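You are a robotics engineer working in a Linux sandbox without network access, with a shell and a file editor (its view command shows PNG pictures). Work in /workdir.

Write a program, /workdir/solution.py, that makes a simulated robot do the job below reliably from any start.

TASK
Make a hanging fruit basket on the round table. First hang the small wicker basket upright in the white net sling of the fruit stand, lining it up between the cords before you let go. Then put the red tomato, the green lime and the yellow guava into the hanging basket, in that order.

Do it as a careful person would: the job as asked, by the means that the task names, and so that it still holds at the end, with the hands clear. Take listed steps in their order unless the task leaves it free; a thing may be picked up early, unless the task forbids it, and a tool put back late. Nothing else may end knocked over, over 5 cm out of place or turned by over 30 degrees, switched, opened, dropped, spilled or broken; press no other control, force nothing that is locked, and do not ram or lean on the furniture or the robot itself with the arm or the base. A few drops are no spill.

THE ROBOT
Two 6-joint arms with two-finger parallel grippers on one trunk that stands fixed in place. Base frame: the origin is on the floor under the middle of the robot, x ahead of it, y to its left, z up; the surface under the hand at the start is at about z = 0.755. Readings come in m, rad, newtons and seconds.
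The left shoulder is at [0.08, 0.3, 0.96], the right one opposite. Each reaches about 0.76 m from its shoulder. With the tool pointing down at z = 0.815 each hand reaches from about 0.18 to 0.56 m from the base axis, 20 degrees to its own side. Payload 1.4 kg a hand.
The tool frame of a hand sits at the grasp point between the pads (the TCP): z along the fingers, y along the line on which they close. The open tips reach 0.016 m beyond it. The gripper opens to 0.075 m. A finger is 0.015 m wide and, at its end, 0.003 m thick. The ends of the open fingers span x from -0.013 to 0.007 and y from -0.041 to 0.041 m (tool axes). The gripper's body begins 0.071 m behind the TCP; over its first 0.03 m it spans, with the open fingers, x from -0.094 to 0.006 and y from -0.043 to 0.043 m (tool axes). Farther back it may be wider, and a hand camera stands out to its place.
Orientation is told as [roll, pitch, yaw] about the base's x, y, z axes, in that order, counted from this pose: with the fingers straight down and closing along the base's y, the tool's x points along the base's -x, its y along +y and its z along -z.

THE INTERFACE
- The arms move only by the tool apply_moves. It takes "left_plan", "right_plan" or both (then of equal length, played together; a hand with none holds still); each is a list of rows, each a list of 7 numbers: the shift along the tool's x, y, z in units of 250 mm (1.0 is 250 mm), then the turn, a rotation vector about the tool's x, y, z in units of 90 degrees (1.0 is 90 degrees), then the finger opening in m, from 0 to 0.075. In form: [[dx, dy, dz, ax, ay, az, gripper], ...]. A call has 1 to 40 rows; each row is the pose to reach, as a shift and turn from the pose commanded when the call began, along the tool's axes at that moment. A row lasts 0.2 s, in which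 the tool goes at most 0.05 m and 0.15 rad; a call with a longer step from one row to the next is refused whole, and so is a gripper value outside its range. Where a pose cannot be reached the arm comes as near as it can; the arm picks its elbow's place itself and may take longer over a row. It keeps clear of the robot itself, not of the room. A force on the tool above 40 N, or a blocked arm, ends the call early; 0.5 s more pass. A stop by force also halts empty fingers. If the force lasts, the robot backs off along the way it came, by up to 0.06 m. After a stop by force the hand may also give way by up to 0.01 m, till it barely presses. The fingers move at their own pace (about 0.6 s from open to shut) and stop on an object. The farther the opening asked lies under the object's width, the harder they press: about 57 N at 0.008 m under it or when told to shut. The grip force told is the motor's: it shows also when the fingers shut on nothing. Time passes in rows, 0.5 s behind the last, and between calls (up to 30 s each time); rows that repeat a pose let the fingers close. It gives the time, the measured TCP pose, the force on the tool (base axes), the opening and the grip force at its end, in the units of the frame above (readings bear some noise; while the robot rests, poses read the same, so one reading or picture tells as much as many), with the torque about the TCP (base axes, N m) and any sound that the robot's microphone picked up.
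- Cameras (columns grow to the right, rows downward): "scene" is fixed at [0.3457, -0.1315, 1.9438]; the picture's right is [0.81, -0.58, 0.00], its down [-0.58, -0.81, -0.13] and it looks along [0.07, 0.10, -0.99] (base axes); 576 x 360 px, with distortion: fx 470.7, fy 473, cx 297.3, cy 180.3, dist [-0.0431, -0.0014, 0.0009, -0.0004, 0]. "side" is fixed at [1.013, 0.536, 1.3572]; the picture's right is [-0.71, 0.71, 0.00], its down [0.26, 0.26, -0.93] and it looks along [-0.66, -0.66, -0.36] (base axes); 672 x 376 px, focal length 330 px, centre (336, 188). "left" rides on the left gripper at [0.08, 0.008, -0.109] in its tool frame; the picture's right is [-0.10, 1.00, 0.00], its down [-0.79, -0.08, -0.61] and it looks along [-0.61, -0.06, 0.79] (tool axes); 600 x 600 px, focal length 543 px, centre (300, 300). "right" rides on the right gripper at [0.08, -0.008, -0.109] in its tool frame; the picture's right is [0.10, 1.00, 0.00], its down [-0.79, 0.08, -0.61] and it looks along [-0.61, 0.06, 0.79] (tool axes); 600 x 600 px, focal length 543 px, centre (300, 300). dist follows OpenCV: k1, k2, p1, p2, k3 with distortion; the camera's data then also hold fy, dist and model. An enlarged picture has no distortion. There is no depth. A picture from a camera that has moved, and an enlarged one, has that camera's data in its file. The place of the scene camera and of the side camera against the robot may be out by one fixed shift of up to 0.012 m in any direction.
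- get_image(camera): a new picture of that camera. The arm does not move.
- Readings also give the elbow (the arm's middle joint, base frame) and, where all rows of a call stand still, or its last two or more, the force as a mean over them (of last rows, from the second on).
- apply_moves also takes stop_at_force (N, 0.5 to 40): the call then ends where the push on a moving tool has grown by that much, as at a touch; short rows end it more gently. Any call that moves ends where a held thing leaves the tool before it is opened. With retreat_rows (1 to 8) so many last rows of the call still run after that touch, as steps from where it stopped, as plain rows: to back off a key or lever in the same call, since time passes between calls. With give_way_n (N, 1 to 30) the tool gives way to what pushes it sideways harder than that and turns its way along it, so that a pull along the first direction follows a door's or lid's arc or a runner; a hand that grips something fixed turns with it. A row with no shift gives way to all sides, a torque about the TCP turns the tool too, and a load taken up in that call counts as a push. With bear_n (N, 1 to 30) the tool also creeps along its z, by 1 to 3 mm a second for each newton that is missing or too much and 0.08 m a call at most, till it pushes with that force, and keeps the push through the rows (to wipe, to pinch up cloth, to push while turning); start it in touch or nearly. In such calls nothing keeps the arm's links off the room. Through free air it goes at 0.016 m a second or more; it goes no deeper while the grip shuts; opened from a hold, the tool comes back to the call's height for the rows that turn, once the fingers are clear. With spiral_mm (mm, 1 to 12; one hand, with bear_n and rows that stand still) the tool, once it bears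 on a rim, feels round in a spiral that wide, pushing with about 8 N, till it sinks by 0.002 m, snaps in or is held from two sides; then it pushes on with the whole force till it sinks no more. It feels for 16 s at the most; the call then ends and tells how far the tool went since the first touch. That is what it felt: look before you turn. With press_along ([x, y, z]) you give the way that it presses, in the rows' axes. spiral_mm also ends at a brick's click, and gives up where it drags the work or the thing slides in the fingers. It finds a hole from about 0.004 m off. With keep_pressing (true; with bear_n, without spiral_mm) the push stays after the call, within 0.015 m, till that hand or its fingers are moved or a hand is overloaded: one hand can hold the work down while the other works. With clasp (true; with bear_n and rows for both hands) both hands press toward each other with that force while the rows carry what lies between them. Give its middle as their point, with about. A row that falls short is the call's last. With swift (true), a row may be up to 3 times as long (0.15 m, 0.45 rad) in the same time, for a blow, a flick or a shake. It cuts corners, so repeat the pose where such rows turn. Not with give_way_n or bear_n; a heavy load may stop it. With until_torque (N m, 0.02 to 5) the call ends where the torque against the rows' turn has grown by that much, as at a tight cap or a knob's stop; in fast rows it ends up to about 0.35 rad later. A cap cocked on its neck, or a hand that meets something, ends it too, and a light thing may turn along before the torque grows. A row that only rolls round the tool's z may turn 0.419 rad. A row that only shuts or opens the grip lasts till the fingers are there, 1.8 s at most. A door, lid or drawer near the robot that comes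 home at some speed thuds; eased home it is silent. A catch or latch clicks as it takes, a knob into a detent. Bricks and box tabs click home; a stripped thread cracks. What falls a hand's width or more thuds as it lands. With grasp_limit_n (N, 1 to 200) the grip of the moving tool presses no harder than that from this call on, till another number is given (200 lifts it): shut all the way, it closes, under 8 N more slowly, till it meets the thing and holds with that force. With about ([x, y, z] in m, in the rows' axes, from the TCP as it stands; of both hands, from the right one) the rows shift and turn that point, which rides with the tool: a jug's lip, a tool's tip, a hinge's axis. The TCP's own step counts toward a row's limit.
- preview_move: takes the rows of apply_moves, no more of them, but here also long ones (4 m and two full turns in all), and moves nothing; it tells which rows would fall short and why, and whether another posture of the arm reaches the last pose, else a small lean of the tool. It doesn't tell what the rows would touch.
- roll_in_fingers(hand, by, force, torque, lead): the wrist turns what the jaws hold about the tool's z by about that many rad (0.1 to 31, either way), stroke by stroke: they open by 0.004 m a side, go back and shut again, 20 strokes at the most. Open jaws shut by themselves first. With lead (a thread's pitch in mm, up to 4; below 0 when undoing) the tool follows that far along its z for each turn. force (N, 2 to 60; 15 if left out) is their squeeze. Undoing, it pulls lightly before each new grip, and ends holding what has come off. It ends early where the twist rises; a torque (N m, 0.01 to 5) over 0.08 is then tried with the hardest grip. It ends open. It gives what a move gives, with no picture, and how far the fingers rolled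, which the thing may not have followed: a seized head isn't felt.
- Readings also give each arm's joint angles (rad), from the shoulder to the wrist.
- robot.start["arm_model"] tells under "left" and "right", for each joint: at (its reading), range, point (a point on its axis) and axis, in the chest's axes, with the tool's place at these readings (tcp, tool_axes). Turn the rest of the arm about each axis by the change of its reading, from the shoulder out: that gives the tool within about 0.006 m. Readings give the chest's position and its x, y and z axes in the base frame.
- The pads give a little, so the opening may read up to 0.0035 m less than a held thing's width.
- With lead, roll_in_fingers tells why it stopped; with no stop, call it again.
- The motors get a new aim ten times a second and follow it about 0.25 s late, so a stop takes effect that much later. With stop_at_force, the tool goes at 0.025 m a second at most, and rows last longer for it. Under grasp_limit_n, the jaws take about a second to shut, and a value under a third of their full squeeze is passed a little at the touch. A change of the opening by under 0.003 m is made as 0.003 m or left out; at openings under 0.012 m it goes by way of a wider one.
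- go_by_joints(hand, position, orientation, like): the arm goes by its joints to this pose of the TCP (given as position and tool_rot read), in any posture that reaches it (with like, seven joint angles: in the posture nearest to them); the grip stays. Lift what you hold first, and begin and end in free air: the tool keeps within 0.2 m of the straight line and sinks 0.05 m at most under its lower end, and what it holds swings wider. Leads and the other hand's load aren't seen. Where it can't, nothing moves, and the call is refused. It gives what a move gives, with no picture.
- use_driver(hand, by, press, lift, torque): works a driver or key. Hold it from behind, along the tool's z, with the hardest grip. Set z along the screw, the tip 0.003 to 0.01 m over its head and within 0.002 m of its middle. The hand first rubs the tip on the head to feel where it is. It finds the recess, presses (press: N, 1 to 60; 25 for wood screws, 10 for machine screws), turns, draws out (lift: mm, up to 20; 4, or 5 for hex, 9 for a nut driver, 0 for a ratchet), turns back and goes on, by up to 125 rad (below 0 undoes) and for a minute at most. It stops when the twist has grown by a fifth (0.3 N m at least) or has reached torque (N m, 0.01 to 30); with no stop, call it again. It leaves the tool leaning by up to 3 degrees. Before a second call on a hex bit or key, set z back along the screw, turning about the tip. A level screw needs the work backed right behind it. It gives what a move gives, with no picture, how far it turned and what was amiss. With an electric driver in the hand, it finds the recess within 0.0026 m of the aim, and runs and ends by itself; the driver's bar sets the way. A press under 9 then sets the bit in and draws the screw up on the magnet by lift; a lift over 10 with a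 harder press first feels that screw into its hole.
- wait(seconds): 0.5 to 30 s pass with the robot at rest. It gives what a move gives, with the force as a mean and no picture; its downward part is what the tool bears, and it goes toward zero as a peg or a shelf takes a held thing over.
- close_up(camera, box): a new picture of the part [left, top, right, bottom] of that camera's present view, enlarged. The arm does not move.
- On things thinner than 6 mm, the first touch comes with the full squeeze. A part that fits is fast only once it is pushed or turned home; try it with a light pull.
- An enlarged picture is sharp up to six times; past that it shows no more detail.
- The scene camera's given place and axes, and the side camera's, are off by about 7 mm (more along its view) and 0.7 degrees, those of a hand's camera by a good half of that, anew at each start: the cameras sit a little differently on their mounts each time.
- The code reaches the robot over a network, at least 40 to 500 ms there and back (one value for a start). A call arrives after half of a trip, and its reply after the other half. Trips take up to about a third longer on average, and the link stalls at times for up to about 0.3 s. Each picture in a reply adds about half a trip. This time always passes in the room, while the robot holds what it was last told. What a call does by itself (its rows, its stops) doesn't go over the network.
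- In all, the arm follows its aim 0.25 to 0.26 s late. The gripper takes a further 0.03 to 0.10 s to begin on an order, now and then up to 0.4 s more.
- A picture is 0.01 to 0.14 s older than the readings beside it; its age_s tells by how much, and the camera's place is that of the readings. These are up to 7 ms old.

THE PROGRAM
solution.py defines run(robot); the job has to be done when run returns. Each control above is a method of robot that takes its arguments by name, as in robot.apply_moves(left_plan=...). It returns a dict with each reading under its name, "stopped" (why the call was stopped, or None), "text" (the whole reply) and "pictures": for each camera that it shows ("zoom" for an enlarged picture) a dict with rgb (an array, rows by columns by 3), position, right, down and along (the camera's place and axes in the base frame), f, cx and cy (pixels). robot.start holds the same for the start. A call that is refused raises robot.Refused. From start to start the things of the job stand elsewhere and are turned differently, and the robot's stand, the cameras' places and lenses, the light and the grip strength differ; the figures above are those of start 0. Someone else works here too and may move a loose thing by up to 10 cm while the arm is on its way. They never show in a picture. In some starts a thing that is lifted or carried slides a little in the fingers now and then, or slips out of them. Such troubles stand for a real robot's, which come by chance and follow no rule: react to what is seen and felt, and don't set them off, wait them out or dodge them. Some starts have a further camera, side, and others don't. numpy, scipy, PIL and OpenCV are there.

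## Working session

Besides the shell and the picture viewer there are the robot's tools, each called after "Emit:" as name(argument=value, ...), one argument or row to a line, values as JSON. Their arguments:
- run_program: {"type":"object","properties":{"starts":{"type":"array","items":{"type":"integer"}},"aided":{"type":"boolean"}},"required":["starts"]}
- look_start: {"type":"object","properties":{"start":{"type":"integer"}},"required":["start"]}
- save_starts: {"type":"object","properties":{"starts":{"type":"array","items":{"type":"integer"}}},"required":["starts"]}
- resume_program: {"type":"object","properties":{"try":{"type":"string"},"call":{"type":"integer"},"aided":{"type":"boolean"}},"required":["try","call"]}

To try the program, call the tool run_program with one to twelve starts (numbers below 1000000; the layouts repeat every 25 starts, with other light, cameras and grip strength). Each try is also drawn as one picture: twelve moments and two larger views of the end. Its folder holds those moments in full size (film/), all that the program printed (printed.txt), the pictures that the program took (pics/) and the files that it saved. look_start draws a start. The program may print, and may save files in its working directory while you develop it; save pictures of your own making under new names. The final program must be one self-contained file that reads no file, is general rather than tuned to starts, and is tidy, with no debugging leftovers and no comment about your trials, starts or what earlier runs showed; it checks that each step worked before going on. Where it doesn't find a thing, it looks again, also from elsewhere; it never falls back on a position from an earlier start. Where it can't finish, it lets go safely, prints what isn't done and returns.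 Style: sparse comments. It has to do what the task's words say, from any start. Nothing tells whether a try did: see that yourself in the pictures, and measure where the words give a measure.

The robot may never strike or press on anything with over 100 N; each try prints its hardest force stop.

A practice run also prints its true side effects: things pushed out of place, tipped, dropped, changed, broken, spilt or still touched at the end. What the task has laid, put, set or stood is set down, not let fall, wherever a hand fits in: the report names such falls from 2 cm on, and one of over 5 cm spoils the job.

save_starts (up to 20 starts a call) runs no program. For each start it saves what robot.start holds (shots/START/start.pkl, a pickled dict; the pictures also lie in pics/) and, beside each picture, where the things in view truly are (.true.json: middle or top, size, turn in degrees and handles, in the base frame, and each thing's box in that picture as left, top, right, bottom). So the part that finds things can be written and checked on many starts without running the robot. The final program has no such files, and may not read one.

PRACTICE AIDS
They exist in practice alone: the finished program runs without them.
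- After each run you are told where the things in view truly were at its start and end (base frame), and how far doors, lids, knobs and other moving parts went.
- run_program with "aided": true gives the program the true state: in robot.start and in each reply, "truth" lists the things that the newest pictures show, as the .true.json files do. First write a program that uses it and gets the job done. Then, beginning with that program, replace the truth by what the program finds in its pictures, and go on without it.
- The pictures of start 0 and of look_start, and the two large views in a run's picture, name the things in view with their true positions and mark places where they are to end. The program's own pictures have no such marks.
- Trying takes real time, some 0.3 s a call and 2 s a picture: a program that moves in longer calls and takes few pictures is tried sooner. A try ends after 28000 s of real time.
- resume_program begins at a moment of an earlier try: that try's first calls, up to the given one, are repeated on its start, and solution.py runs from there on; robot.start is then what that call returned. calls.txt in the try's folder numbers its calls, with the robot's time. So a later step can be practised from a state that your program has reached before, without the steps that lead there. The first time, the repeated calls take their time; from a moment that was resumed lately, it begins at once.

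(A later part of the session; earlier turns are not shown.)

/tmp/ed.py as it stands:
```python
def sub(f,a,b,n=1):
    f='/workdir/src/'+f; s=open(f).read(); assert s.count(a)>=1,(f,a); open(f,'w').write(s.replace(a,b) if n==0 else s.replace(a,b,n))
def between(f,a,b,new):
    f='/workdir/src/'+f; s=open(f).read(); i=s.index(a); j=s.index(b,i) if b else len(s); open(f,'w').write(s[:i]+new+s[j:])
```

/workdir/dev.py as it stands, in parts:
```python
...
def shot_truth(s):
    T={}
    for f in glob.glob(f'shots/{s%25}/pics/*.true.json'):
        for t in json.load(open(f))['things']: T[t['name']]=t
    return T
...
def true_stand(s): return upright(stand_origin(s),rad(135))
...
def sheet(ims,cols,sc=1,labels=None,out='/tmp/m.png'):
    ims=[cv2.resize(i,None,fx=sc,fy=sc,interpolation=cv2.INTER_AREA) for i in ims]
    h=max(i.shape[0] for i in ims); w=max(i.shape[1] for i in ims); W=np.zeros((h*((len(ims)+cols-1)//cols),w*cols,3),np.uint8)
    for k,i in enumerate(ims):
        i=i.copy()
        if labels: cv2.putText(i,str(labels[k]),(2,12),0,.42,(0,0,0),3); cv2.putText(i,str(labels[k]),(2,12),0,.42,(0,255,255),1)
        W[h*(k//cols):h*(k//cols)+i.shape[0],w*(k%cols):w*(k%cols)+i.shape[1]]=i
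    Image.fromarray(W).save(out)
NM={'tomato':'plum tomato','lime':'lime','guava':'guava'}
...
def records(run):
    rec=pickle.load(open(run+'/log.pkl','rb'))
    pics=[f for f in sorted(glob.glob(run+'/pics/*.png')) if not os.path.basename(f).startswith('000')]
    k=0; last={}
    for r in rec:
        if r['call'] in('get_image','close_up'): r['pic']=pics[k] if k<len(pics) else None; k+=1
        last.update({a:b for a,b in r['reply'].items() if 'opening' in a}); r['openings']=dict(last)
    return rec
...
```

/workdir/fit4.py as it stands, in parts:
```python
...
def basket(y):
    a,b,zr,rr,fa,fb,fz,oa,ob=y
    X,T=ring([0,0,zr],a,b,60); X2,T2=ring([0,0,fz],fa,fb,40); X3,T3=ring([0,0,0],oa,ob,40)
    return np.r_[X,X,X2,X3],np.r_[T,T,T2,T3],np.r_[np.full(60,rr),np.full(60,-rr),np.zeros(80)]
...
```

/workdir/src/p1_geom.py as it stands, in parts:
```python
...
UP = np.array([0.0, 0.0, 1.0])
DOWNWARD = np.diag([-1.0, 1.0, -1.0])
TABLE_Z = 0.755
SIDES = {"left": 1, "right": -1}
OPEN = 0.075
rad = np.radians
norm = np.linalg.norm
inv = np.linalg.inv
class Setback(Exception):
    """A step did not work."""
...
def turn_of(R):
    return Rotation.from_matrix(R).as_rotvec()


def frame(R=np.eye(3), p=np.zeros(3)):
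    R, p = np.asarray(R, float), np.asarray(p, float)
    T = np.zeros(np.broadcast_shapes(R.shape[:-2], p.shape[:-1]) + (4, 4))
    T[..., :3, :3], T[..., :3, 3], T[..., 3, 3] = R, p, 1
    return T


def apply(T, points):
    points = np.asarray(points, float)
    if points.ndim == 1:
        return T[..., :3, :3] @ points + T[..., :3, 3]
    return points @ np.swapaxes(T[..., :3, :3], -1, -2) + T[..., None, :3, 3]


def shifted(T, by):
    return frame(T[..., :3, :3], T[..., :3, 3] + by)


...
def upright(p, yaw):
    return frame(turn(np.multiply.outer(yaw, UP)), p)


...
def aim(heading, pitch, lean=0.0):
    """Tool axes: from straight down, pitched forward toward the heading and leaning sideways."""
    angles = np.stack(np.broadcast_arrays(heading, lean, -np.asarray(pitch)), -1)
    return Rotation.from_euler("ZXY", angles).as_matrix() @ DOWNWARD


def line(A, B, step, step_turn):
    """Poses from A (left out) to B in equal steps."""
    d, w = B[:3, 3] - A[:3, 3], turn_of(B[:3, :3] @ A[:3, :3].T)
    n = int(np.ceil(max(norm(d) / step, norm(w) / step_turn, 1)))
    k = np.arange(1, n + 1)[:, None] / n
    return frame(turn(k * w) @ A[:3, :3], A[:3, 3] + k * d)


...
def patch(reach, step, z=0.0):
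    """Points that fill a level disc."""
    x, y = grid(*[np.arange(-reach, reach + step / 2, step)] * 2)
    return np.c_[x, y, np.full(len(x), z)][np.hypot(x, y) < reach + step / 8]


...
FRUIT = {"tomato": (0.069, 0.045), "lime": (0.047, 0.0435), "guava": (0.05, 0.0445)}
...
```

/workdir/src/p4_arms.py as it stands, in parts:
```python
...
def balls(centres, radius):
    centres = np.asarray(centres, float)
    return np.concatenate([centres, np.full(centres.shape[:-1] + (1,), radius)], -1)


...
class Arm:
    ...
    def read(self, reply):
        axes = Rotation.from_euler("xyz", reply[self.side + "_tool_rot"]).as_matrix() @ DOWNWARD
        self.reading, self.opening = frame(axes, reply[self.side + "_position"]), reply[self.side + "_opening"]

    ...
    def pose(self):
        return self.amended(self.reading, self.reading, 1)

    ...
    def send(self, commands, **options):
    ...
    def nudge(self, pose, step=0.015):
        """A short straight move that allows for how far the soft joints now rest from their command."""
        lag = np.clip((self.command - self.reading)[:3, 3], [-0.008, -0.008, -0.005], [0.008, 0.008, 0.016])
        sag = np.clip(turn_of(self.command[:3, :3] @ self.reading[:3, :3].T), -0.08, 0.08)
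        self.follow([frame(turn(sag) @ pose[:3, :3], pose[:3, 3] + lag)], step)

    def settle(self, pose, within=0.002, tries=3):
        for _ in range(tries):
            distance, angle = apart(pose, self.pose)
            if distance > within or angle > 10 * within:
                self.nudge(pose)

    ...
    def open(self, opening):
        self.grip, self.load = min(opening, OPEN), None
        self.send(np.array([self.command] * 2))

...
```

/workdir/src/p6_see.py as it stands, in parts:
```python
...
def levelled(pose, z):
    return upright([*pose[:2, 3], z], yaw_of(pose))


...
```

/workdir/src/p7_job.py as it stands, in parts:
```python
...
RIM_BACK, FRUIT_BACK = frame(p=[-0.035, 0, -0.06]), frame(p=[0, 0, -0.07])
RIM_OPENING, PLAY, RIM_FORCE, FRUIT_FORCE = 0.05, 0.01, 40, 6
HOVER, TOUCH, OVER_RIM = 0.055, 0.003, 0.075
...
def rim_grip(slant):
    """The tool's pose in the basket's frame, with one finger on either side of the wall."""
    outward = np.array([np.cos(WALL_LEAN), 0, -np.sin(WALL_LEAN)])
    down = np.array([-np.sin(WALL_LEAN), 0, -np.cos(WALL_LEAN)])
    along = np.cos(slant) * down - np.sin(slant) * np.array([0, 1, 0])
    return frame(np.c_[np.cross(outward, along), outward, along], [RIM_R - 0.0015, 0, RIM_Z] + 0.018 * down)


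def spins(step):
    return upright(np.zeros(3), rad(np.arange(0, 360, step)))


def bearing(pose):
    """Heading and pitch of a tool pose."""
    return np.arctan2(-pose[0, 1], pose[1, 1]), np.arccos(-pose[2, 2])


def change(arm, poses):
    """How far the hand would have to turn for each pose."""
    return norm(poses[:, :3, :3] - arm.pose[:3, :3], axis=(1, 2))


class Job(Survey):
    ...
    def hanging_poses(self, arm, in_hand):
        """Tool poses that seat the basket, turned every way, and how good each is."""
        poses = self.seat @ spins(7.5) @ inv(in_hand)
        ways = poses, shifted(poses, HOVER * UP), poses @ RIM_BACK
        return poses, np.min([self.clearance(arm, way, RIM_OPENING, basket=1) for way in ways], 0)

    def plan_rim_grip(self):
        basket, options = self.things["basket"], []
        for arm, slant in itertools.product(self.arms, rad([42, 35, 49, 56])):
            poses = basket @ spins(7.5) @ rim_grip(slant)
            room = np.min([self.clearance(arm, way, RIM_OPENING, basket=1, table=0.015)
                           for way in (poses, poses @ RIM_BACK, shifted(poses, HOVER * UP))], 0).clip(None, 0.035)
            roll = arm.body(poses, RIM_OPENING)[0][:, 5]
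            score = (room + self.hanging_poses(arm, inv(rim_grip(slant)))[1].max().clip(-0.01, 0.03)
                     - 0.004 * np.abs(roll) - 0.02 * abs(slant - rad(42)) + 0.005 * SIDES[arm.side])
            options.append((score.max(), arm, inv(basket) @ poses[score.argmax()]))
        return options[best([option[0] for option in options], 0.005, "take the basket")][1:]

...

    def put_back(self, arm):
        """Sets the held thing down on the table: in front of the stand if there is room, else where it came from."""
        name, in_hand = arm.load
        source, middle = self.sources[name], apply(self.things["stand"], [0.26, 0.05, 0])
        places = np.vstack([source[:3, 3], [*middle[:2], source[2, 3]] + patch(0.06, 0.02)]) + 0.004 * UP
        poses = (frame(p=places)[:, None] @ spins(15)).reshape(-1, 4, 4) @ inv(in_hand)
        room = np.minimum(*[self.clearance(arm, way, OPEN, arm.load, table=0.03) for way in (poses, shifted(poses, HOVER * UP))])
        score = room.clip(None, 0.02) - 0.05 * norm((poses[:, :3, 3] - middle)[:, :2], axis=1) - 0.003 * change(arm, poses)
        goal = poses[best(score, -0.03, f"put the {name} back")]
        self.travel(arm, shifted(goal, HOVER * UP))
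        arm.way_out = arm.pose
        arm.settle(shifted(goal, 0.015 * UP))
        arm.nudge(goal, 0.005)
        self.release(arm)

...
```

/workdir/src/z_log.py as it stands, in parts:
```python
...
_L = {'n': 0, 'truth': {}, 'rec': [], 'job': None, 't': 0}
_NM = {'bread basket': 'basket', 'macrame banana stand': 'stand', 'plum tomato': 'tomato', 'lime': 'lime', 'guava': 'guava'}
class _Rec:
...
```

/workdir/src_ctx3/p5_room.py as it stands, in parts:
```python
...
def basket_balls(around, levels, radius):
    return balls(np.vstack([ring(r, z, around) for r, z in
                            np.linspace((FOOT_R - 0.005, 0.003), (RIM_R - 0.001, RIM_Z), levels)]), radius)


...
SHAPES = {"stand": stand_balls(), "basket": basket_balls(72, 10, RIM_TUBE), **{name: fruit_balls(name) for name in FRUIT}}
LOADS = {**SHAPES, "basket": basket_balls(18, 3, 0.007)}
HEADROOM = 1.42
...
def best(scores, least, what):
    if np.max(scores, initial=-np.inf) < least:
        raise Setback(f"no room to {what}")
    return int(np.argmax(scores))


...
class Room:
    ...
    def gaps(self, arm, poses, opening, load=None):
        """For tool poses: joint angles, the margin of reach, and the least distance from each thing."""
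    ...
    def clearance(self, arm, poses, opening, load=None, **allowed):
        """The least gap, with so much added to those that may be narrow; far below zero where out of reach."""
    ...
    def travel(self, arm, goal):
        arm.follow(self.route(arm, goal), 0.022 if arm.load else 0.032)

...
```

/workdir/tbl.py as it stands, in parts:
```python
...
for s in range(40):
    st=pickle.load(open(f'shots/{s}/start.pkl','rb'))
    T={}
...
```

```bash
cd /workdir && cp -r src src_ctx5a && python - <<'E'
exec(open('/tmp/ed.py').read())
sub('p7_job.py','rad([42, 35, 49, 56])','rad([42, 35, 49, 55, 60])')
between('p7_job.py','            score = (room + self.hanging_poses(arm, inv(rim_grip','            options.append((score.max(), arm, inv(basket)',
'''            at_sling = self.hanging_poses(arm, inv(rim_grip(slant)))[1].max().clip(0, 0.032)
            score = room + 2 * at_sling - 0.004 * np.abs(roll) - 0.02 * abs(slant - rad(42)) + 0.005 * SIDES[arm.side]
            score[room < 0.008] = -1
''')
sub('p7_job.py','for option in options], 0.005, "take the basket")','for option in options], -0.5, "take the basket")')
between('p7_job.py','    def put_back(self, arm):','        self.travel(arm, shifted(goal, HOVER * UP))\n        arm.way_out = arm.pose\n        arm.settle(shifted(goal, 0.015',
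'''    def put_back(self, arm):
        """Sets the held thing down on a free spot among the things' places, where both arms reach it if possible."""
        name, in_hand = arm.load
        source, corners = self.sources[name][:3, 3], {**self.things, **self.sources}.values()
        shares = np.random.default_rng(0).dirichlet(np.full(len(corners), 0.4), 120)
        places = np.vstack([source, shares @ [[*pose[:2, 3], source[2]] for pose in corners]]) + 0.004 * UP
        poses = (frame(p=places)[:, None] @ spins(15)).reshape(-1, 4, 4) @ inv(in_hand)
        ways = poses, shifted(poses, HOVER * UP)
        room = np.min([self.clearance(arm, way, arm.opening + 0.03, arm.load, table=0.03) for way in ways], 0)
        away = norm((poses @ in_hand)[:, :2, 3] - [0.38, -0.05], axis=1)
        score = np.where(room > 0.003, room.clip(None, 0.022) - 0.06 * away - 0.002 * change(arm, poses), -1)
        goal = poses[best(score, -0.5, f"put the {name} back")]
''')
sub('p5_room.py','LOADS = {**SHAPES, "basket": basket_balls(18, 3, 0.007)}','LOADS = {**SHAPES, "basket": np.vstack([basket_balls(18, 3, 0.007), balls(patch(0.04, 0.02, 0.01), 0.012)])}')
E
cat >> src/z_log.py <<'E'
FAULT = {}
try: FAULT = eval(_FAULTS)
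except NameError: pass
_oldhang, _oldrel, _oldlay = Job.hang_basket, Job.release, Job.lay_fruit
def _hang(s, arm):
    if FAULT.get('relocate', 0) > 0: FAULT['relocate'] -= 1; raise Setback('injected')
    _oldhang(s, arm)
def _relz(s, arm):
    if arm.load[0] == 'basket' and FAULT.get('askew') and arm.pose[2, 3] > .9:
        arm.nudge(shifted(arm.pose, s.things['stand'][:3, :3] @ FAULT.pop('askew')), 0.005)
    _oldrel(s, arm)
def _lay(s, arm):
    if FAULT.get('back_' + arm.load[0], 0) > 0: FAULT['back_' + arm.load[0]] -= 1; raise Setback('injected')
    if FAULT.pop('slip_' + arm.load[0], 0):
        arm.nudge(shifted(arm.pose, -0.03 * UP)); arm.grip = OPEN; arm.send(np.array([arm.command] * 2))
    _oldlay(s, arm)
Job.hang_basket, Job.release, Job.lay_fruit = _hang, _relz, _lay
E
cat build.sh
cat > /tmp/t8.py <<'E'
exec(open('dev.py').read())
class R: pass
for s in (11,4,22,0,5):
    R.start=pickle.load(open(f'shots/{s}/start.pkl','rb')); T=shot_truth(s)
    j=Job(R); j.things['stand']=true_stand(s)
    j.things['basket']=basket=upright([*T['bread basket']['centre'][:2],TABLE_Z],0.)
    for n in FRUIT: j.things[n]=upright(T[NM[n]]['centre'],rad(T[NM[n]]['yaw']))
    home=lambda a: frame(aim(0.0, rad(35)), [0.36, 0.37 * SIDES[a.side], 1.02])
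    for a in j.arms: a.reading=home(a)
    arm,g=j.plan_rim_grip(); print(s,arm.side,np.degrees(bearing(basket@g)).round(),basket[:2,3])
    j.sources['basket']=j.things.pop('basket'); arm.reading=shifted(basket@g,HOVER*UP); arm.load='basket',inv(g); arm.opening=.008
    def stop(a,goal): raise KeyError(goal)
    j.travel=stop; t=time.time()
    try: j.put_back(arm)
    except KeyError as e:
        goal=e.args[0]; b=levelled(goal@inv(g),TABLE_Z); print('   put',b[:2,3],'%.1fs'%(time.time()-t),{a:round(v[0]*1e3) for a,v in j.gaps(arm,shifted(goal,-HOVER*UP)[None],.04,arm.load)[2].items() if v[0]<.05})
    arm.load=None; arm.reading=home(arm); j.things['basket']=b
    for a in j.arms:
        print('   ',a.side,[round(1e3*np.min([j.clearance(a, way, RIM_OPENING, basket=1, table=0.015) for way in (p, p @ RIM_BACK, shifted(p, HOVER * UP))], 0).max()) for p in [b@spins(7.5)@rim_grip(x) for x in rad([35,42,49,55,60])]])
E
python -c "import sys; sys.path.insert(0,'.'); exec(open('/tmp/t8.py').read())"
```

```text
#!/bin/bash
cd /workdir; if [ "$1" = final ]; then cat src/p[0-9]*.py > solution.py; else cat src/p[0-9]*.py src/z_log.py > solution.py; fi
11 left [-30.  62.] [0.624 0.167]
   put [0.5896 0.089 ] 0.3s {'lime': 24, 'table': 0}
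    left [36, 36, 37, 38, 27]
    right [36, 36, 37, 32, 25]
4 left [-30.  62.] [0.566 0.127]
   put [0.5679 0.0686] 0.3s {'lime': 25, 'table': 0}
    left [36, 36, 37, 38, 27]
    right [36, 36, 35, 33, 27]
22 left [-8. 52.] [0.6   0.258]
   put [0.5651 0.1285] 0.3s {'lime': 40, 'table': 0}
    left [36, 36, 37, 38, 27]
    right [20, 32, 32, 27, 25]
0 left [-15.  52.] [0.53 0.17]
   put [0.5277 0.0447] 0.3s {'stand': 49, 'lime': 28, 'table': 0}
    left [36, 36, 37, 38, 27]
    right [28, 36, 36, 31, 25]
5 left [-15.  52.] [0.457 0.209]
   put [0.4773 0.1432] 0.4s {'lime': 26, 'guava': 24, 'table': 0}
    left [36, 36, 37, 38, 27]
    right [36, 36, 32, 30, 25]
```

```bash
cd /workdir && cat > build.sh <<'E'
#!/bin/bash
cd /workdir; if [ "$1" = final ]; then cat src/p[0-9]*.py > solution.py; else (cat src/p[0-9]*.py; echo "_FAULTS = \"${2:-dict()}\""; cat src/z_log.py) > solution.py; fi
python -c "import ast;ast.parse(open('/workdir/solution.py').read())"
E
./build.sh
```

```text
(no output)
```

Emit:
run_program(
  starts=[36,29,22,6],
  aided=true,
)

```text
start 36: the program ran to its end; ended at 189 s after 138 calls; force stops 0; side effects: none; picture: runs/019_start36/film.png
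truly, at the start (base frame, m): bread basket middle [0.624, 0.167, 0.789], turned 44.0 degrees; macrame banana stand middle [0.614, -0.119, 0.939], turned 135.0 degrees; plum tomato middle [0.373, -0.081, 0.778], turned -36.0 degrees; lime middle [0.474, 0.046, 0.777], turned -141.0 degrees; guava middle [0.352, 0.013, 0.777], turned 142.0 degrees; straw mat middle [0.681, -0.128, 0.757], turned 135.0 degrees
truly, at the end (base frame, m): bread basket middle [0.575, -0.081, 1.019], turned 70.0 degrees; macrame banana stand middle [0.614, -0.119, 0.939], turned 135.0 degrees; plum tomato middle [0.592, -0.109, 1.011], turned -21.0 degrees; lime middle [0.612, -0.066, 1.012], turned -143.0 degrees; guava middle [0.54, -0.09, 1.016], turned 83.0 degrees
truly, parts that move: fan pull chain slides from 0 (shut) to 18 (open) mm: -0 at the start, -0 to -0 on the way, -0 at the end
The basket hangs in the sling with all three fruit in it.

start 29: the program ran to its end; ended at 197 s after 142 calls; force stops 0; side effects: none; picture: runs/019_start29/film.png
truly, at the start (base frame, m): bread basket middle [0.566, 0.127, 0.789], turned 135.0 degrees; macrame banana stand middle [0.578, -0.154, 0.939], turned 135.0 degrees; plum tomato middle [0.38, -0.179, 0.778], turned 116.0 degrees; lime middle [0.455, 0.018, 0.777], turned -172.0 degrees; guava middle [0.291, -0.061, 0.777], turned 68.0 degrees; straw mat middle [0.646, -0.164, 0.757], turned 135.0 degrees
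truly, at the end (base frame, m): bread basket middle [0.542, -0.119, 1.02], turned 163.0 degrees; macrame banana stand middle [0.578, -0.154, 0.939], turned 135.0 degrees; plum tomato middle [0.572, -0.102, 1.013], turned 159.0 degrees; lime middle [0.516, -0.102, 1.016], turned -179.0 degrees; guava middle [0.568, -0.149, 1.016], turned 21.0 degrees; straw mat middle [0.646, -0.164, 0.757], turned 135.0 degrees
truly, parts that move: fan pull chain slides from 0 (shut) to 18 (open) mm: -0 at the start, -0 to -0 on the way, -0 at the end
Setback: the right arm was stopped: stopped in row 3 (right hand): the held thing left the tool; the commanded pose is now the measured one.
The basket hangs in the sling with all three fruit in it.

start 22: the program ran to its end; ended at 192 s after 133 calls; force stops 0; side effects: bread basket was dropped, not set down; picture: runs/019_start22/film.png
truly, at the start (base frame, m): bread basket middle [0.6, 0.258, 0.789], turned 114.0 degrees; macrame banana stand middle [0.614, -0.048, 0.939], turned 135.0 degrees; plum tomato middle [0.384, -0.067, 0.778], turned -102.0 degrees; lime middle [0.427, 0.116, 0.777], turned 112.0 degrees; guava middle [0.339, 0.055, 0.777], turned -35.0 degrees; straw mat middle [0.681, -0.058, 0.757], turned 135.0 degrees
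truly, at the end (base frame, m): bread basket middle [0.564, 0.581, 0.034], turned -127.0 degrees; macrame banana stand middle [0.614, -0.048, 0.939], turned 135.0 degrees; plum tomato middle [0.384, -0.067, 0.778], turned -102.0 degrees; lime middle [0.427, 0.116, 0.777], turned 112.0 degrees; guava middle [0.339, 0.055, 0.777], turned -35.0 degrees
truly, parts that move: fan pull chain slides from 0 (shut) to 18 (open) mm: -0 at the start, -0 to -0 on the way, -0 at the end
Setback: the left arm was stopped: stopped in row 10 (left hand): the held thing left the tool; the commanded pose is now the measured one.
Setback: the fingers missed the basket.
Setback: the fingers missed the basket.
Setback: the fingers missed the basket.
Setback: the fingers missed the basket.
Setback: the fingers missed the basket.
Setback: the fingers missed the basket.
Not done: tomato, lime, guava.

start 6: the program ran to its end; ended at 192 s after 144 calls; force stops 0; side effects: none; picture: runs/019_start6/film.png
truly, at the start (base frame, m): bread basket middle [0.528, 0.25, 0.789], turned 139.0 degrees; macrame banana stand middle [0.543, -0.048, 0.939], turned 135.0 degrees; plum tomato middle [0.268, 0.046, 0.778], turned -40.0 degrees; lime middle [0.344, 0.095, 0.777], turned -163.0 degrees; guava middle [0.442, 0.129, 0.777], turned -148.0 degrees; straw mat middle [0.61, -0.058, 0.757], turned 135.0 degrees; shopping note middle [0.731, 0.137, 0.755], its own corners [[0.796, 0.145, 0.755], [0.696, 0.192, 0.755], [0.666, 0.128, 0.755], [0.766, 0.082, 0.756]], 100% lying open
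truly, at the end (base frame, m): bread basket middle [0.506, -0.012, 1.021], turned 146.0 degrees; macrame banana stand middle [0.543, -0.048, 0.939], turned 135.0 degrees; plum tomato middle [0.501, 0.017, 1.015], turned 77.0 degrees; lime middle [0.542, -0.013, 1.016], turned 139.0 degrees; guava middle [0.511, -0.05, 1.015], turned 160.0 degrees
truly, parts that move: fan pull chain slides from 0 (shut) to 18 (open) mm: -0 at the start, -0 to -0 on the way, -0 at the end
The basket hangs in the sling with all three fruit in it.
```

```bash
cd /workdir; cat runs/019_start22/log.txt | cut -c1-220 | head -70; for s in 36 29; do echo == $s; grep -E "RELEASE|close|SETBACK|STOP|measured" runs/019_start$s/log.txt | cut -c1-170; done
```

```text
[1 0s]  fit stand 1 q 0.39 d [-0.8 -0.5 10.7] [ 0.  -0.4  2.6] scene
[1 0s]  fit stand 1 q 0.36 d [-2.   5.2  4.6] [ 0.1  0.1 -2.5] scene
[2 0s]  fruit scene q 1.00 tomato [208.1 176.6  19.5] yaw -99 | true [211.2 176.1  19. ] tilt 0 yaw -102.0
[2 0s]  fruit scene q 1.00 lime [307.9  16.   18.4] yaw 135 | true [310.2  16.3  18. ] tilt 0 yaw 112.0
[2 0s]  fruit scene q 1.00 guava [325.6 121.3  19.5] yaw -28 | true [329.3 121.6  18. ] tilt 0 yaw -35.0
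[3 0s]  fit stand 1 q 0.41 d [-16.7   1.9   9.2] [-0.1  0.3  0. ] side
[4 0s]  fit baske 1 q 0.37 d [-2.   0.3  0.2] [ 0.1 -0.1  0. ] scene
[6 6s]  fit stand 1 q 0.40 d [-26.1  -0.4   6.8] [-0.5 -0.6 -1.2] left
[6 6s]  bias left by [26.   1.1 -7. ] [ 0.5  0.8 -0.  -0.   0.7 -0.4] [20.2 -7.9  1.5]
[8 10s]  fit stand 1 q 0.29 d [-23.6   3.7  14.3] [ 2.9  1.2 -0.4] right
[8 10s]  bias right by [ 24.   -4.2 -13.6] [ 0.3  1.   0.2 -1.  -2.2 -2.3] [12.8  6.9 -2.1]
[10 13s]  fit baske 1 q 0.31 d [-0.2  1.9 -3. ] [0.2 0.3 0.1] left
[13 16s]  fit baske 1 q 0.34 d [-0.2  0.3 -0.7] [-0.1 -0.1 -0. ] left
[16 23s] close left opening 0.0102 tcp [ 333.6 -271.    41.7] head -8 pitch 52
[19 24s]  fit stand 2 q 0.39 d [ 0.2 -0.1  0. ] [-0.  -0.   0.1] side
[21 29s] STOP stopped in row 10 (left hand): the held thing left the tool; the commanded pose is now the measured one | t: 28.9 left_position: [0.5599, 0.3936, 1.0019] left_tool_rot: [-0.234, -0.658, 0.209] left_wrist_fo
[21 29s] SETBACK the left arm was stopped: stopped in row 10 (left hand): the held thing left the tool; the commanded pose is now the measured one
[22 30s] open left opening 0.0751 tcp [ 414.2 -271.8  237. ] head 5 pitch 39
[24 32s]  fit stand 1 q 0.28 d [ 1.2 -2.9 -0.5] [ 0.1  0.1 -0.3] right
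[24 32s]  bias right by [-1.2  2.9  0.5] [ 0.5  0.9  0.2 -0.9 -2.1 -2.6] [12.7  7.9 -2. ]
[27 32s]  fit stand 3 q 0.36 d [ 0. -0.  0.] [ 0. -0.  0.] right
[27 32s]  fit baske 3 q 0.21 d [-1.4 -8.2 14.9] [ 2.   1.6 -0. ] right
[27 32s]  fit baske 3 q 0.28 d [ 18.3 -22.7  32.2] [ 7.3 -8.1  0. ] right
[27 32s] measured basket [ 83.    2.7 297.2] tilt 10.9 | true [ 542.1 -409.4 -725. ] tilt 0 yaw -127.0
[29 32s]  fruit scene q 1.00 tomato [208.8 176.3  19.3] yaw -99 | true [211.2 176.1  19. ] tilt 0 yaw -102.0
[29 32s]  fruit scene q 1.00 lime [308.2  15.6  18.4] yaw 135 | true [310.2  16.3  18. ] tilt 0 yaw 112.0
[29 32s]  fruit scene q 1.00 guava [326.1 120.9  19.5] yaw -26 | true [329.3 121.6  18. ] tilt 0 yaw -35.0
[31 40s]  fit baske 1 q 0.19 d [-5.4 -9.9 -5.6] [-0.2  1.7 -0.9] left
[34 44s]  fit baske 1 q 0.21 d [-0.5 -2.2  1.7] [-0.1 -0.1 -0.1] left
[39 52s] close left opening 0.0 tcp [123.3 -44.5 316.9] head -10 pitch 66
[40 53s] open left opening 0.0496 tcp [123.6 -45.  316.7] head -10 pitch 66
[40 53s] SETBACK the fingers missed the basket
[42 57s] open left opening 0.0745 tcp [161.7 -33.2 360.7] head -10 pitch 65
[44 61s]  fit stand 1 q 0.30 d [-0.7 -0.5  0.4] [ 0.1  0.  -0. ] right
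[44 61s]  bias right by [ 0.7  0.5 -0.4] [ 0.5  1.   0.2 -1.  -2.3 -2.6] [13.1  8.5 -1.9]
[47 61s]  fit stand 3 q 0.37 d [-0. -0.  0.] [ 0. -0.  0.] right
[47 61s]  fit baske 3 q 0.27 d [2.2 4.2 2.2] [ 0.5 -1.5 -0. ] right
[47 61s] measured basket [ 80.   10.9 295.5] tilt 11.0 | true [ 542.1 -409.4 -725. ] tilt 0 yaw -127.0
[49 61s]  fruit scene q 1.00 tomato [208.9 176.3  19.4] yaw -99 | true [211.2 176.1  19. ] tilt 0 yaw -102.0
[49 61s]  fruit scene q 1.00 lime [308.3  15.4  18.3] yaw 134 | true [310.2  16.3  18. ] tilt 0 yaw 112.0
[49 61s]  fruit scene q 1.00 guava [326.2 120.7  19.4] yaw -28 | true [329.3 121.6  18. ] tilt 0 yaw -35.0
[51 68s]  fit baske 1 q 0.20 d [-4.2 -5.3 -7.1] [ 0.4  1.4 -0.5] left
[53 71s]  fit baske 1 q 0.21 d [ 0.2 -0.4  2.9] [-0.3 -0.4 -0.1] left
[56 77s] close left opening 0.0 tcp [122.8 -41.8 316.6] head -11 pitch 66
[57 79s] open left opening 0.0496 tcp [122.8 -41.9 316.5] head -11 pitch 66
[57 79s] SETBACK the fingers missed the basket
[59 83s] open left opening 0.0745 tcp [160.9 -30.1 361.6] head -11 pitch 66
[61 87s]  fit stand 1 q 0.31 d [-0.6 -0.3  0.3] [ 0.1  0.  -0. ] right
[61 87s]  bias right by [ 0.6  0.3 -0.3] [ 0.6  1.   0.2 -1.  -2.4 -2.6] [13.4  8.9 -1.9]
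[64 87s]  fit stand 3 q 0.37 d [-0.1 -0.   0. ] [-0. -0.  0.] right
[64 87s]  fit baske 3 q 0.28 d [2.9 1.  3.6] [-0.2 -0.9 -0. ] right
[64 87s] measured basket [ 77.4  15.  295. ] tilt 10.9 | true [ 542.1 -409.4 -725. ] tilt 0 yaw -127.0
[66 87s]  fruit scene q 1.00 tomato [208.9 176.2  19.4] yaw -99 | true [211.2 176.1  19. ] tilt 0 yaw -102.0
[66 87s]  fruit scene q 1.00 lime [308.2  15.3  18.4] yaw 135 | true [310.2  16.3  18. ] tilt 0 yaw 112.0
[66 87s]  fruit scene q 1.00 guava [326.1 120.6  19.4] yaw -28 | true [329.3 121.6  18. ] tilt 0 yaw -35.0
[68 94s]  fit baske 1 q 0.21 d [-1.1  7.7 -4.9] [-0.5  1.6  0.9] left
[70 97s]  fit baske 1 q 0.21 d [ 0.1  1.8 -0.8] [ 0.1 -0.   0. ] left
[75 105s] close left opening 0.0 tcp [137.2 -44.2 311.3] head -3 pitch 67
[76 106s] open left opening 0.0507 tcp [137.2 -44.1 311.4] head -3 pitch 67
[76 106s] SETBACK the fingers missed the basket
[78 110s] open left opening 0.0751 tcp [172.1 -23.6 358.4] head -3 pitch 66
[80 114s]  fit stand 1 q 0.32 d [-0.2 -0.   0.1] [ 0.1 -0.   0. ] right
[80 114s]  bias right by [ 0.2  0.  -0.1] [ 0.6  1.   0.2 -1.  -2.4 -2.7] [13.6  9.1 -1.7]
[83 114s]  fit stand 3 q 0.37 d [-0.  0.  0.] [-0. -0. -0.] right
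[83 114s]  fit baske 3 q 0.28 d [5.2 2.7 7.8] [ 0.4 -1.8 -0. ] right
[83 114s] measured basket [ 83.1   3.5 297.2] tilt 11.0 | true [ 542.1 -409.4 -725. ] tilt 0 yaw -127.0
[85 114s]  fruit scene q 1.00 tomato [208.9 176.3  19.4] yaw -99 | true [211.2 176.1  19. ] tilt 0 yaw -102.0
[85 114s]  fruit scene q 1.00 lime [308.2  15.3  18.4] yaw 135 | true [310.2  16.3  18. ] tilt 0 yaw 112.0
[85 114s]  fruit scene q 1.00 guava [326.2 120.7  19.4] yaw -28 | true [329.3 121.6  18. ] tilt 0 yaw -35.0
[87 120s]  fit baske 1 q 0.21 d [-6.5 -6.1 -6. ] [-0.5  1.8 -0.6] left
== 36
[15 22s] close left opening 0.0056 tcp [ 279.6 -286.1   43.1] head -30 pitch 62
[25 34s] measured basket [119.6   6.9 321.3] tilt 1.5 | true [120.7   3.5 320. ] tilt 2 yaw 73.0
[31 39s] measured basket [110.2  -1.8 301. ] tilt 1.2 | true [110.8  -2.1 298. ] tilt 1 yaw 73.0
[37 44s] measured basket [112.1  -0.5 273.2] tilt 0.7 | true [112.2  -0.7 270. ] tilt 0 yaw 73.0
[42 48s] measured basket [112.6  -0.8 268. ] tilt 0.8 | true [112.9  -1.4 265. ] tilt 0 yaw 73.0
[43 48s] RELEASE basket [112.6  -0.8 268. ] tilt 0.8 | true [112.9  -1.4 265. ] tilt 0 yaw 73.0
[50 57s] measured basket [113.3   0.2 264.4] tilt 0.6 | true [113.6   0.7 262. ] tilt 1 yaw 72.0
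[61 73s] close right opening 0.0437 tcp [258.8 148.   19.4] head -30 pitch 20
[72 92s] RELEASE tomato [108.3 -25.1 270.6] yaw -8 | true [107.3 -24.  269. ] tilt 37 yaw -9.0
[79 98s] measured basket [115.4   0.2 262.5] tilt 5.3 | true [116.4   0.7 260. ] tilt 5 yaw 70.0
[90 116s] close right opening 0.0399 tcp [283.4 -13.7  22. ] head 60 pitch 20
[100 136s] RELEASE lime [116.6 -29.4 260.3] yaw 119 | true [120.  -29.7 256. ] tilt 41 yaw -124.0
[107 142s] measured basket [115.5   0.1 262.7] tilt 5.2 | true [116.4   0.7 260. ] tilt 5 yaw 70.0
[118 159s] close right opening 0.0423 tcp [341.6  99.1  20.4] head -30 pitch 20
[129 178s] RELEASE guava [137.6 -18.4 288.9] yaw 142 | true [136.2 -20.5 287. ] tilt 36 yaw 167.0
[136 184s] measured basket [115.9  -0.6 262.7] tilt 5.0 | true [116.4   0.7 260. ] tilt 5 yaw 70.0
== 29
[17 23s] close left opening 0.0122 tcp [ 296.7 -265.6   43.7] head -29 pitch 61
[27 35s] measured basket [113.5   3.8 322.3] tilt 2.7 | true [113.6   4.9 322. ] tilt 3 yaw 164.0
[33 40s] measured basket [110.6   1.7 295.2] tilt 1.0 | true [110.1   1.4 294. ] tilt 1 yaw 164.0
[39 46s] measured basket [111.8  -0.5 274.4] tilt 0.9 | true [110.8  -0.7 273. ] tilt 1 yaw 164.0
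[44 50s] measured basket [112.1  -1.1 269.7] tilt 0.9 | true [111.5  -1.4 268. ] tilt 1 yaw 164.0
[45 50s] RELEASE basket [112.1  -1.1 269.7] tilt 0.9 | true [111.5  -1.4 268. ] tilt 1 yaw 164.0
[52 59s] measured basket [113.2   0.5 263.1] tilt 3.9 | true [112.2   0.7 261. ] tilt 4 yaw 164.0
[65 77s] close right opening 0.0428 tcp [213.2 127.6  18.6] head -60 pitch 30
[76 98s] RELEASE tomato [106.6 -24.2 267.9] yaw 161 | true [100.9 -20.5 270. ] tilt 25 yaw 168.0
[83 104s] measured basket [113.4  -0.1 260.8] tilt 3.9 | true [112.2   0.7 261. ] tilt 4 yaw 164.0
[94 122s] close right opening 0.0389 tcp [273.9 -38.5  22.9] head 23 pitch 20
[95 124s] STOP stopped in row 3 (right hand): the held thing left the tool; the commanded pose is now the measured one | t: 123.9 left_position: [0.3537, 0.3742, 1.0185] 
[95 124s] SETBACK the right arm was stopped: stopped in row 3 (right hand): the held thing left the tool; the commanded pose is now the measured one
[105 142s] RELEASE lime [143.2   7.3 277.3] yaw -160 | true [139.8   1.4 278. ] tilt 25 yaw -179.0
[112 148s] measured basket [113.9  -0.2 263. ] tilt 3.8 | true [112.2   0.7 261. ] tilt 4 yaw 163.0
[122 164s] close right opening 0.041 tcp [330.1 131.6  21.3] head 75 pitch 20
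[133 186s] RELEASE guava [ 91.    6.8 283.4] yaw -94 | true [ 96.6   9.2 281. ] tilt 23 yaw 48.0
[140 192s] measured basket [114.2  -1.  263. ] tilt 3.5 | true [112.2   0.7 261. ] tilt 4 yaw 163.0
```

View /workdir/runs/019_start22/film.png

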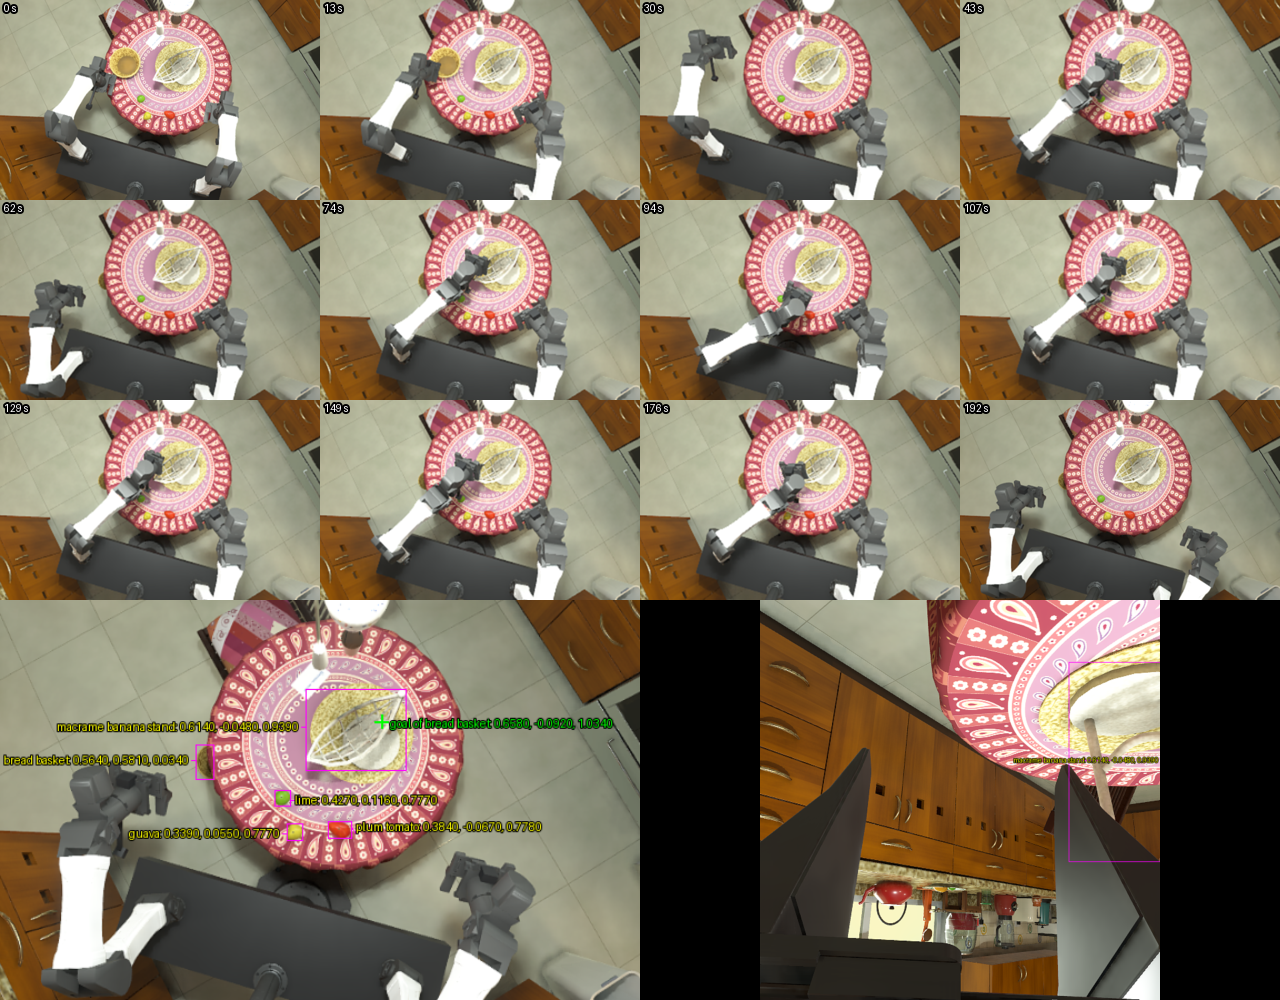

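```bash
cd /workdir && cat > /tmp/a.py <<'E'
exec(open('dev.py').read())
for run,ns,side,nm in (('runs/019_start22',range(14,24),'left','basket'),('runs/019_start29',range(90,106),'right','lime')):
    for r in records(run):
        if r['n'] in ns:
            p=r['reply']; t=r['truth'].get(nm,{})
            print(r['n'],r['call'],r['kw'].get('camera',''),p.get('t'),p.get(side+'_position'),p.get(side+'_tool_rot'),p.get(side+'_opening'),p.get(side+'_gripper_force'),t.get('centre'),t.get('tilt'),r['stack'][-3:], r.get('pic','')[-14:])
            if p.get('stopped'): print(p['text'])
E
python -c "import sys; sys.path.insert(0,'.'); exec(open('/tmp/a.py').read())"; sed -n 18,24p runs/019_start22/calls.txt | cut -c1-900; grep -l "left the tool" runs/*/log.txt runs/*/printed.txt
```

```text
14 apply_moves  18.9 [0.6155, 0.336, 0.8057] [-0.498, -0.801, 0.215] 0.05 0.0 [0.6, 0.258, 0.789] 0 ['nudge', 'follow', 'send'] 
15 apply_moves  21.4 [0.6182, 0.3365, 0.8072] [-0.503, -0.811, 0.22] 0.0102 32.2 [0.605, 0.259, 0.789] 0 ['new', 'close', 'send'] 
16 apply_moves  22.6 [0.6182, 0.3365, 0.8071] [-0.503, -0.811, 0.22] 0.0102 32.3 [0.605, 0.259, 0.789] 0 ['new', 'close', 'send'] 
17 apply_moves  24.3 [0.6109, 0.3348, 0.842] [-0.499, -0.773, 0.22] 0.0102 31.8 [0.597, 0.257, 0.824] 2 ['nudge', 'follow', 'send'] 
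18 close_up scene None None None None None [0.597, 0.257, 0.824] 2 ['hang_basket', 'sling_views', 'look'] s/022_zoom.png
19 close_up side None None None None None [0.597, 0.257, 0.824] 2 ['hang_basket', 'sling_views', 'look'] s/023_zoom.png
20 apply_moves  26.4 [0.6111, 0.3348, 0.8423] [-0.499, -0.775, 0.22] 0.0102 32.4 [0.597, 0.257, 0.824] 2 ['travel', 'follow', 'send'] 
21 apply_moves  28.9 [0.5599, 0.3936, 1.0019] [-0.234, -0.658, 0.209] 0.0 36.5 [0.54, 0.513, 0.425] 159 ['travel', 'follow', 'send'] 
t: 28.9
left_position: [0.5599, 0.3936, 1.0019]
left_tool_rot: [-0.234, -0.658, 0.209]
left_wrist_force: [1.5, 0.5, -2.5]
left_moment: [0.03, -0.07, -0.1]
left_opening: 0.0
left_gripper_force: 36.5
left_joint angles: [-0.269, 0.513, 0.0, 1.194, 0.787, 1.302, -0.049]
left_elbow: [0.204, 0.3399, 1.1901]
right_position: [0.4183, -0.1972, 1.1491]
right_tool_rot: [0.062, -0.899, 0.726]
right_wrist_force: [0.6, 0.0, 2.7]
right_moment: [-0.05, -0.07, -0.03]
right_opening: 0.0751
right_gripper_force: 0.0
right_joint angles: [0.093, -0.019, 0.0, 1.351, 1.049, 1.031, -0.445]
right_elbow: [0.075, -0.2991, 1.2239]
left joints allow a turn about the tool's z of: [1.92, -2.094]
chest position: [0.0001, -0.0002, 0.9599]
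chest axes: [[1.0, 0.0, 0.0], [0.0, 1.0, 0.0], [0.0, 0.0, 1.0]]
stopped in row 10 (left hand): the held thing left the tool; the commanded pose is now the measured one
22 apply_moves  30.3 [0.56, 0.3941, 1.0015] [-0.236, -0.658, 0.209] 0.0751 0.0 [0.584, 0.511, 0.071] 57 ['_open', 'open', 'send'] 
23 apply_moves  32.4 [0.344, 0.373, 1.0252] [-0.003, -0.637, -0.018] 0.0751 0.1 [0.564, 0.581, 0.034] 0 ['travel', 'follow', 'send'] 
90 apply_moves  115.7 [0.43, 0.024, 0.8092] [-0.003, -0.454, 0.41] 0.0749 0.1 [0.455, 0.018, 0.777] 0 ['nudge', 'follow', 'send'] 
91 apply_moves  116.7 [0.4317, 0.0233, 0.792] [-0.011, -0.436, 0.412] 0.0749 0.1 [0.455, 0.018, 0.777] 0 ['nudge', 'follow', 'send'] 
92 apply_moves  117.5 [0.4344, 0.0258, 0.794] [-0.009, -0.448, 0.415] 0.0749 0.1 [0.455, 0.018, 0.777] 0 ['nudge', 'follow', 'send'] 
93 apply_moves  121.2 [0.4356, 0.0264, 0.7941] [-0.005, -0.454, 0.421] 0.0389 4.0 [0.456, 0.023, 0.777] 0 ['new', 'close', 'send'] 
94 apply_moves  122.4 [0.4356, 0.0264, 0.7941] [-0.005, -0.454, 0.421] 0.0389 4.3 [0.456, 0.023, 0.777] 0 ['new', 'close', 'send'] 
95 apply_moves  123.9 [0.4308, 0.0232, 0.8062] [-0.014, -0.419, 0.426] 0.0349 4.2 [0.454, 0.02, 0.785] 3 ['nudge', 'follow', 'send'] 
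t: 123.9
left_position: [0.3537, 0.3742, 1.0185]
left_tool_rot: [-0.005, -0.611, 0.005]
left_wrist_force: [0.7, 0.0, -0.2]
left_moment: [0.0, -0.02, -0.01]
left_opening: 0.0749
left_gripper_force: 0.0
left_joint angles: [-0.309, -0.251, 0.0, 1.96, 0.846, 1.395, -0.251]
left_elbow: [0.0159, 0.2861, 1.2158]
right_position: [0.4308, 0.0232, 0.8062]
right_tool_rot: [-0.014, -0.419, 0.426]
right_wrist_force: [-0.1, -0.7, 0.5]
right_moment: [0.0, 0.02, -0.01]
right_opening: 0.0349
right_gripper_force: 4.2
right_joint angles: [0.74, 0.787, 0.0, 1.44, 0.517, 1.71, 0.288]
right_elbow: [0.213, -0.16, 1.146]
right joints allow a turn about the tool's z of: [1.745, -2.443]
chest position: [-0.0, 0.0, 0.9599]
chest axes: [[1.0, 0.0, 0.0], [0.0, 1.0, 0.0], [0.0, 0.0, 1.0]]
stopped in row 3 (right hand): the held thing left the tool; the commanded pose is now the measured one
96 apply_moves  132.9 [0.443, -0.1346, 1.1198] [0.187, -0.726, 0.003] 0.0349 3.3 [0.468, -0.134, 1.105] 18 ['travel', 'follow', 'send'] 
97 get_image right None None None None None [0.468, -0.134, 1.105] 18 ['lay_fruit', 'regard_held', 'look'] /115_right.png
98 apply_moves  136.9 [0.4975, -0.1026, 1.1274] [0.216, -0.721, 0.037] 0.0349 3.9 [0.523, -0.102, 1.113] 18 ['travel', 'follow', 'send'] 
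99 apply_moves  137.8 [0.4998, -0.1006, 1.123] [0.213, -0.709, 0.04] 0.0349 3.8 [0.525, -0.101, 1.108] 18 ['nudge', 'follow', 'send'] 
100 get_image right None None None None None [0.525, -0.101, 1.108] 18 ['lay_fruit', 'regard_held', 'look'] /118_right.png
101 apply_moves  139.4 [0.5012, -0.1005, 1.0659] [0.209, -0.695, 0.044] 0.0349 3.8 [0.526, -0.1, 1.05] 17 ['nudge', 'follow', 'send'] 
102 apply_moves  140.2 [0.499, -0.0999, 1.0748] [0.218, -0.717, 0.052] 0.0349 4.3 [0.524, -0.099, 1.059] 18 ['nudge', 'follow', 'send'] 
103 apply_moves  141.4 [0.4985, -0.1013, 1.0578] [0.222, -0.712, 0.049] 0.0349 3.6 [0.523, -0.099, 1.042] 18 ['nudge', 'follow', 'send'] 
104 apply_moves  142.4 [0.4974, -0.1009, 1.0502] [0.225, -0.716, 0.042] 0.0349 3.3 [0.522, -0.1, 1.037] 25 ['nudge', 'follow', 'send'] 
105 get_image scene None None None None None [0.522, -0.1, 1.037] 25 ['_relz', 'release', '_open'] /124_scene.png
18 24.4 s close_up
19 24.6 s close_up
20 26.4 s apply_moves
21 28.9 s apply_moves
22 30.3 s apply_moves
23 32.4 s apply_moves
24 32.5 s get_image
runs/016_start19/log.txt
runs/019_start22/log.txt
runs/019_start29/log.txt
runs/016_start19/printed.txt
runs/019_start22/printed.txt
runs/019_start29/printed.txt
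```

```bash
cd /workdir && cat > /tmp/a.py <<'E'
exec(open('dev.py').read())
ims=[];lab=[]
for run,ns in (('runs/019_start22',(10,13)),('runs/019_start29',range(85,101))):
    for r in records(run):
        if r['n'] in ns and r.get('pic') and r['call']=='get_image': ims.append(np.array(Image.open(r['pic']).convert('RGB'))); lab.append(f"{run[-2:]} {r['n']}")
sheet(ims,3,.7,lab)
E
python -c "import sys; sys.path.insert(0,'.'); exec(open('/tmp/a.py').read())"; grep -E "^\[(8[4-9]|9[0-9]|10[0-5]) " runs/019_start29/log.txt | cut -c1-200
cat src/p1_geom.py src/p2_vision.py src/p3_find.py src/p4_arms.py > solution.py; cat >> solution.py <<'E'

def run(robot):
    def rd(rep):
        return frame(Rotation.from_euler("xyz", rep["left_tool_rot"]).as_matrix() @ DOWNWARD, rep["left_position"])
    A = rd(robot.start); B = rd({"left_tool_rot": [-0.234, -0.658, 0.209], "left_position": [0.5599, 0.3936, 1.0019]})
    cmd = A
    for goal in (B, A, B, A):
        path = line(cmd, goal, 0.022, 0.088); steps = inv(cmd) @ path
        rows = np.c_[steps[:, :3, 3] / 0.25, turn_of(steps[:, :3, :3]) / (np.pi / 2), np.zeros(len(steps))]
        rep = robot.apply_moves(left_plan=rows.tolist()); cmd = goal
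        robot.get_image(camera="scene"); t = [x for x in robot.wait(seconds=0.5)["truth"] if "basket" in x["name"]]
        print(rep["left_opening"], rep["left_gripper_force"], rep["stopped"], t and (apply(inv(rd(rep)), t[0]["centre"]).round(4), t[0]["tilt"]))
        if rep["stopped"]: break
E
```

```text
[84 104s]  fruit scene q 1.00 tomato [105.7 -30.1 252.8] yaw 167 | true [103.  -31.1 255. ] tilt 4 yaw 164.0
[85 104s]  fruit scene q 1.00 lime [270.9 -37.   18.5] yaw -156 | true [270.6 -34.6  18. ] tilt 0 yaw -172.0
[85 104s]  fruit scene q 1.00 guava [332.3 133.6  19.9] yaw 76 | true [330.7 137.2  18. ] tilt 0 yaw 68.0
[87 112s]  fruit right q 1.00 lime [274.9 -44.3  28.6] yaw -144 | true [270.6 -34.6  18. ] tilt 0 yaw -172.0
[87 112s]  bias right by [ -2.4  -7.9 -10.9] [-3.7  0.7 -0.7  4.7  2.9 -1.4] [23.3 12.5 -1.3]
[89 114s]  fruit right q 1.00 lime [273.9 -39.4  23.4] yaw -144 | true [270.6 -34.6  18. ] tilt 0 yaw -172.0
[89 114s]  bias right by [ 1.1 -0.3 -5.7] [-3.9  1.  -0.8  4.8  3.  -1.6] [23.1 13.1 -2.3]
[94 122s] close right opening 0.0389 tcp [273.9 -38.5  22.9] head 23 pitch 20
[95 124s] STOP stopped in row 3 (right hand): the held thing left the tool; the commanded pose is now the measured one | t: 123.9 left_position: [0.3537, 0.3742, 1.0185] left_tool_rot: [-0.005, -0.611
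[95 124s] SETBACK the right arm was stopped: stopped in row 3 (right hand): the held thing left the tool; the commanded pose is now the measured one
[95 124s] plan [140.2   7.9 274.6] head 6 pitch 37 lean 8 {'basket': 12, 'tomato': 13}
[97 133s]  fruit right q 0.00 lime [168.5  72.1 322.9] yaw -162 | true [153.9  63.6 346. ] tilt 18 yaw 179.0
[97 133s]  fit baske 1 q 0.31 d [-2.6  2.6 -5.3] [-0.3  2.  -0. ] right
[97 133s]  bias right by [ 2.6 -2.6  5.3] [-4.   0.9 -0.9  4.3  2.7 -1.4] [22.5 12.  -1.1]
[97 133s] plan [141.4   6.2 275.9] head 9 pitch 38 lean 9 {'basket': 13, 'tomato': 11}
[100 138s]  fruit right q 0.00 lime [146.2   9.3 329.4] yaw -160 | true [137.   0. 349.] tilt 18 yaw -178.0
[105 142s] RELEASE lime [143.2   7.3 277.3] yaw -160 | true [139.8   1.4 278. ] tilt 25 yaw -179.0
```

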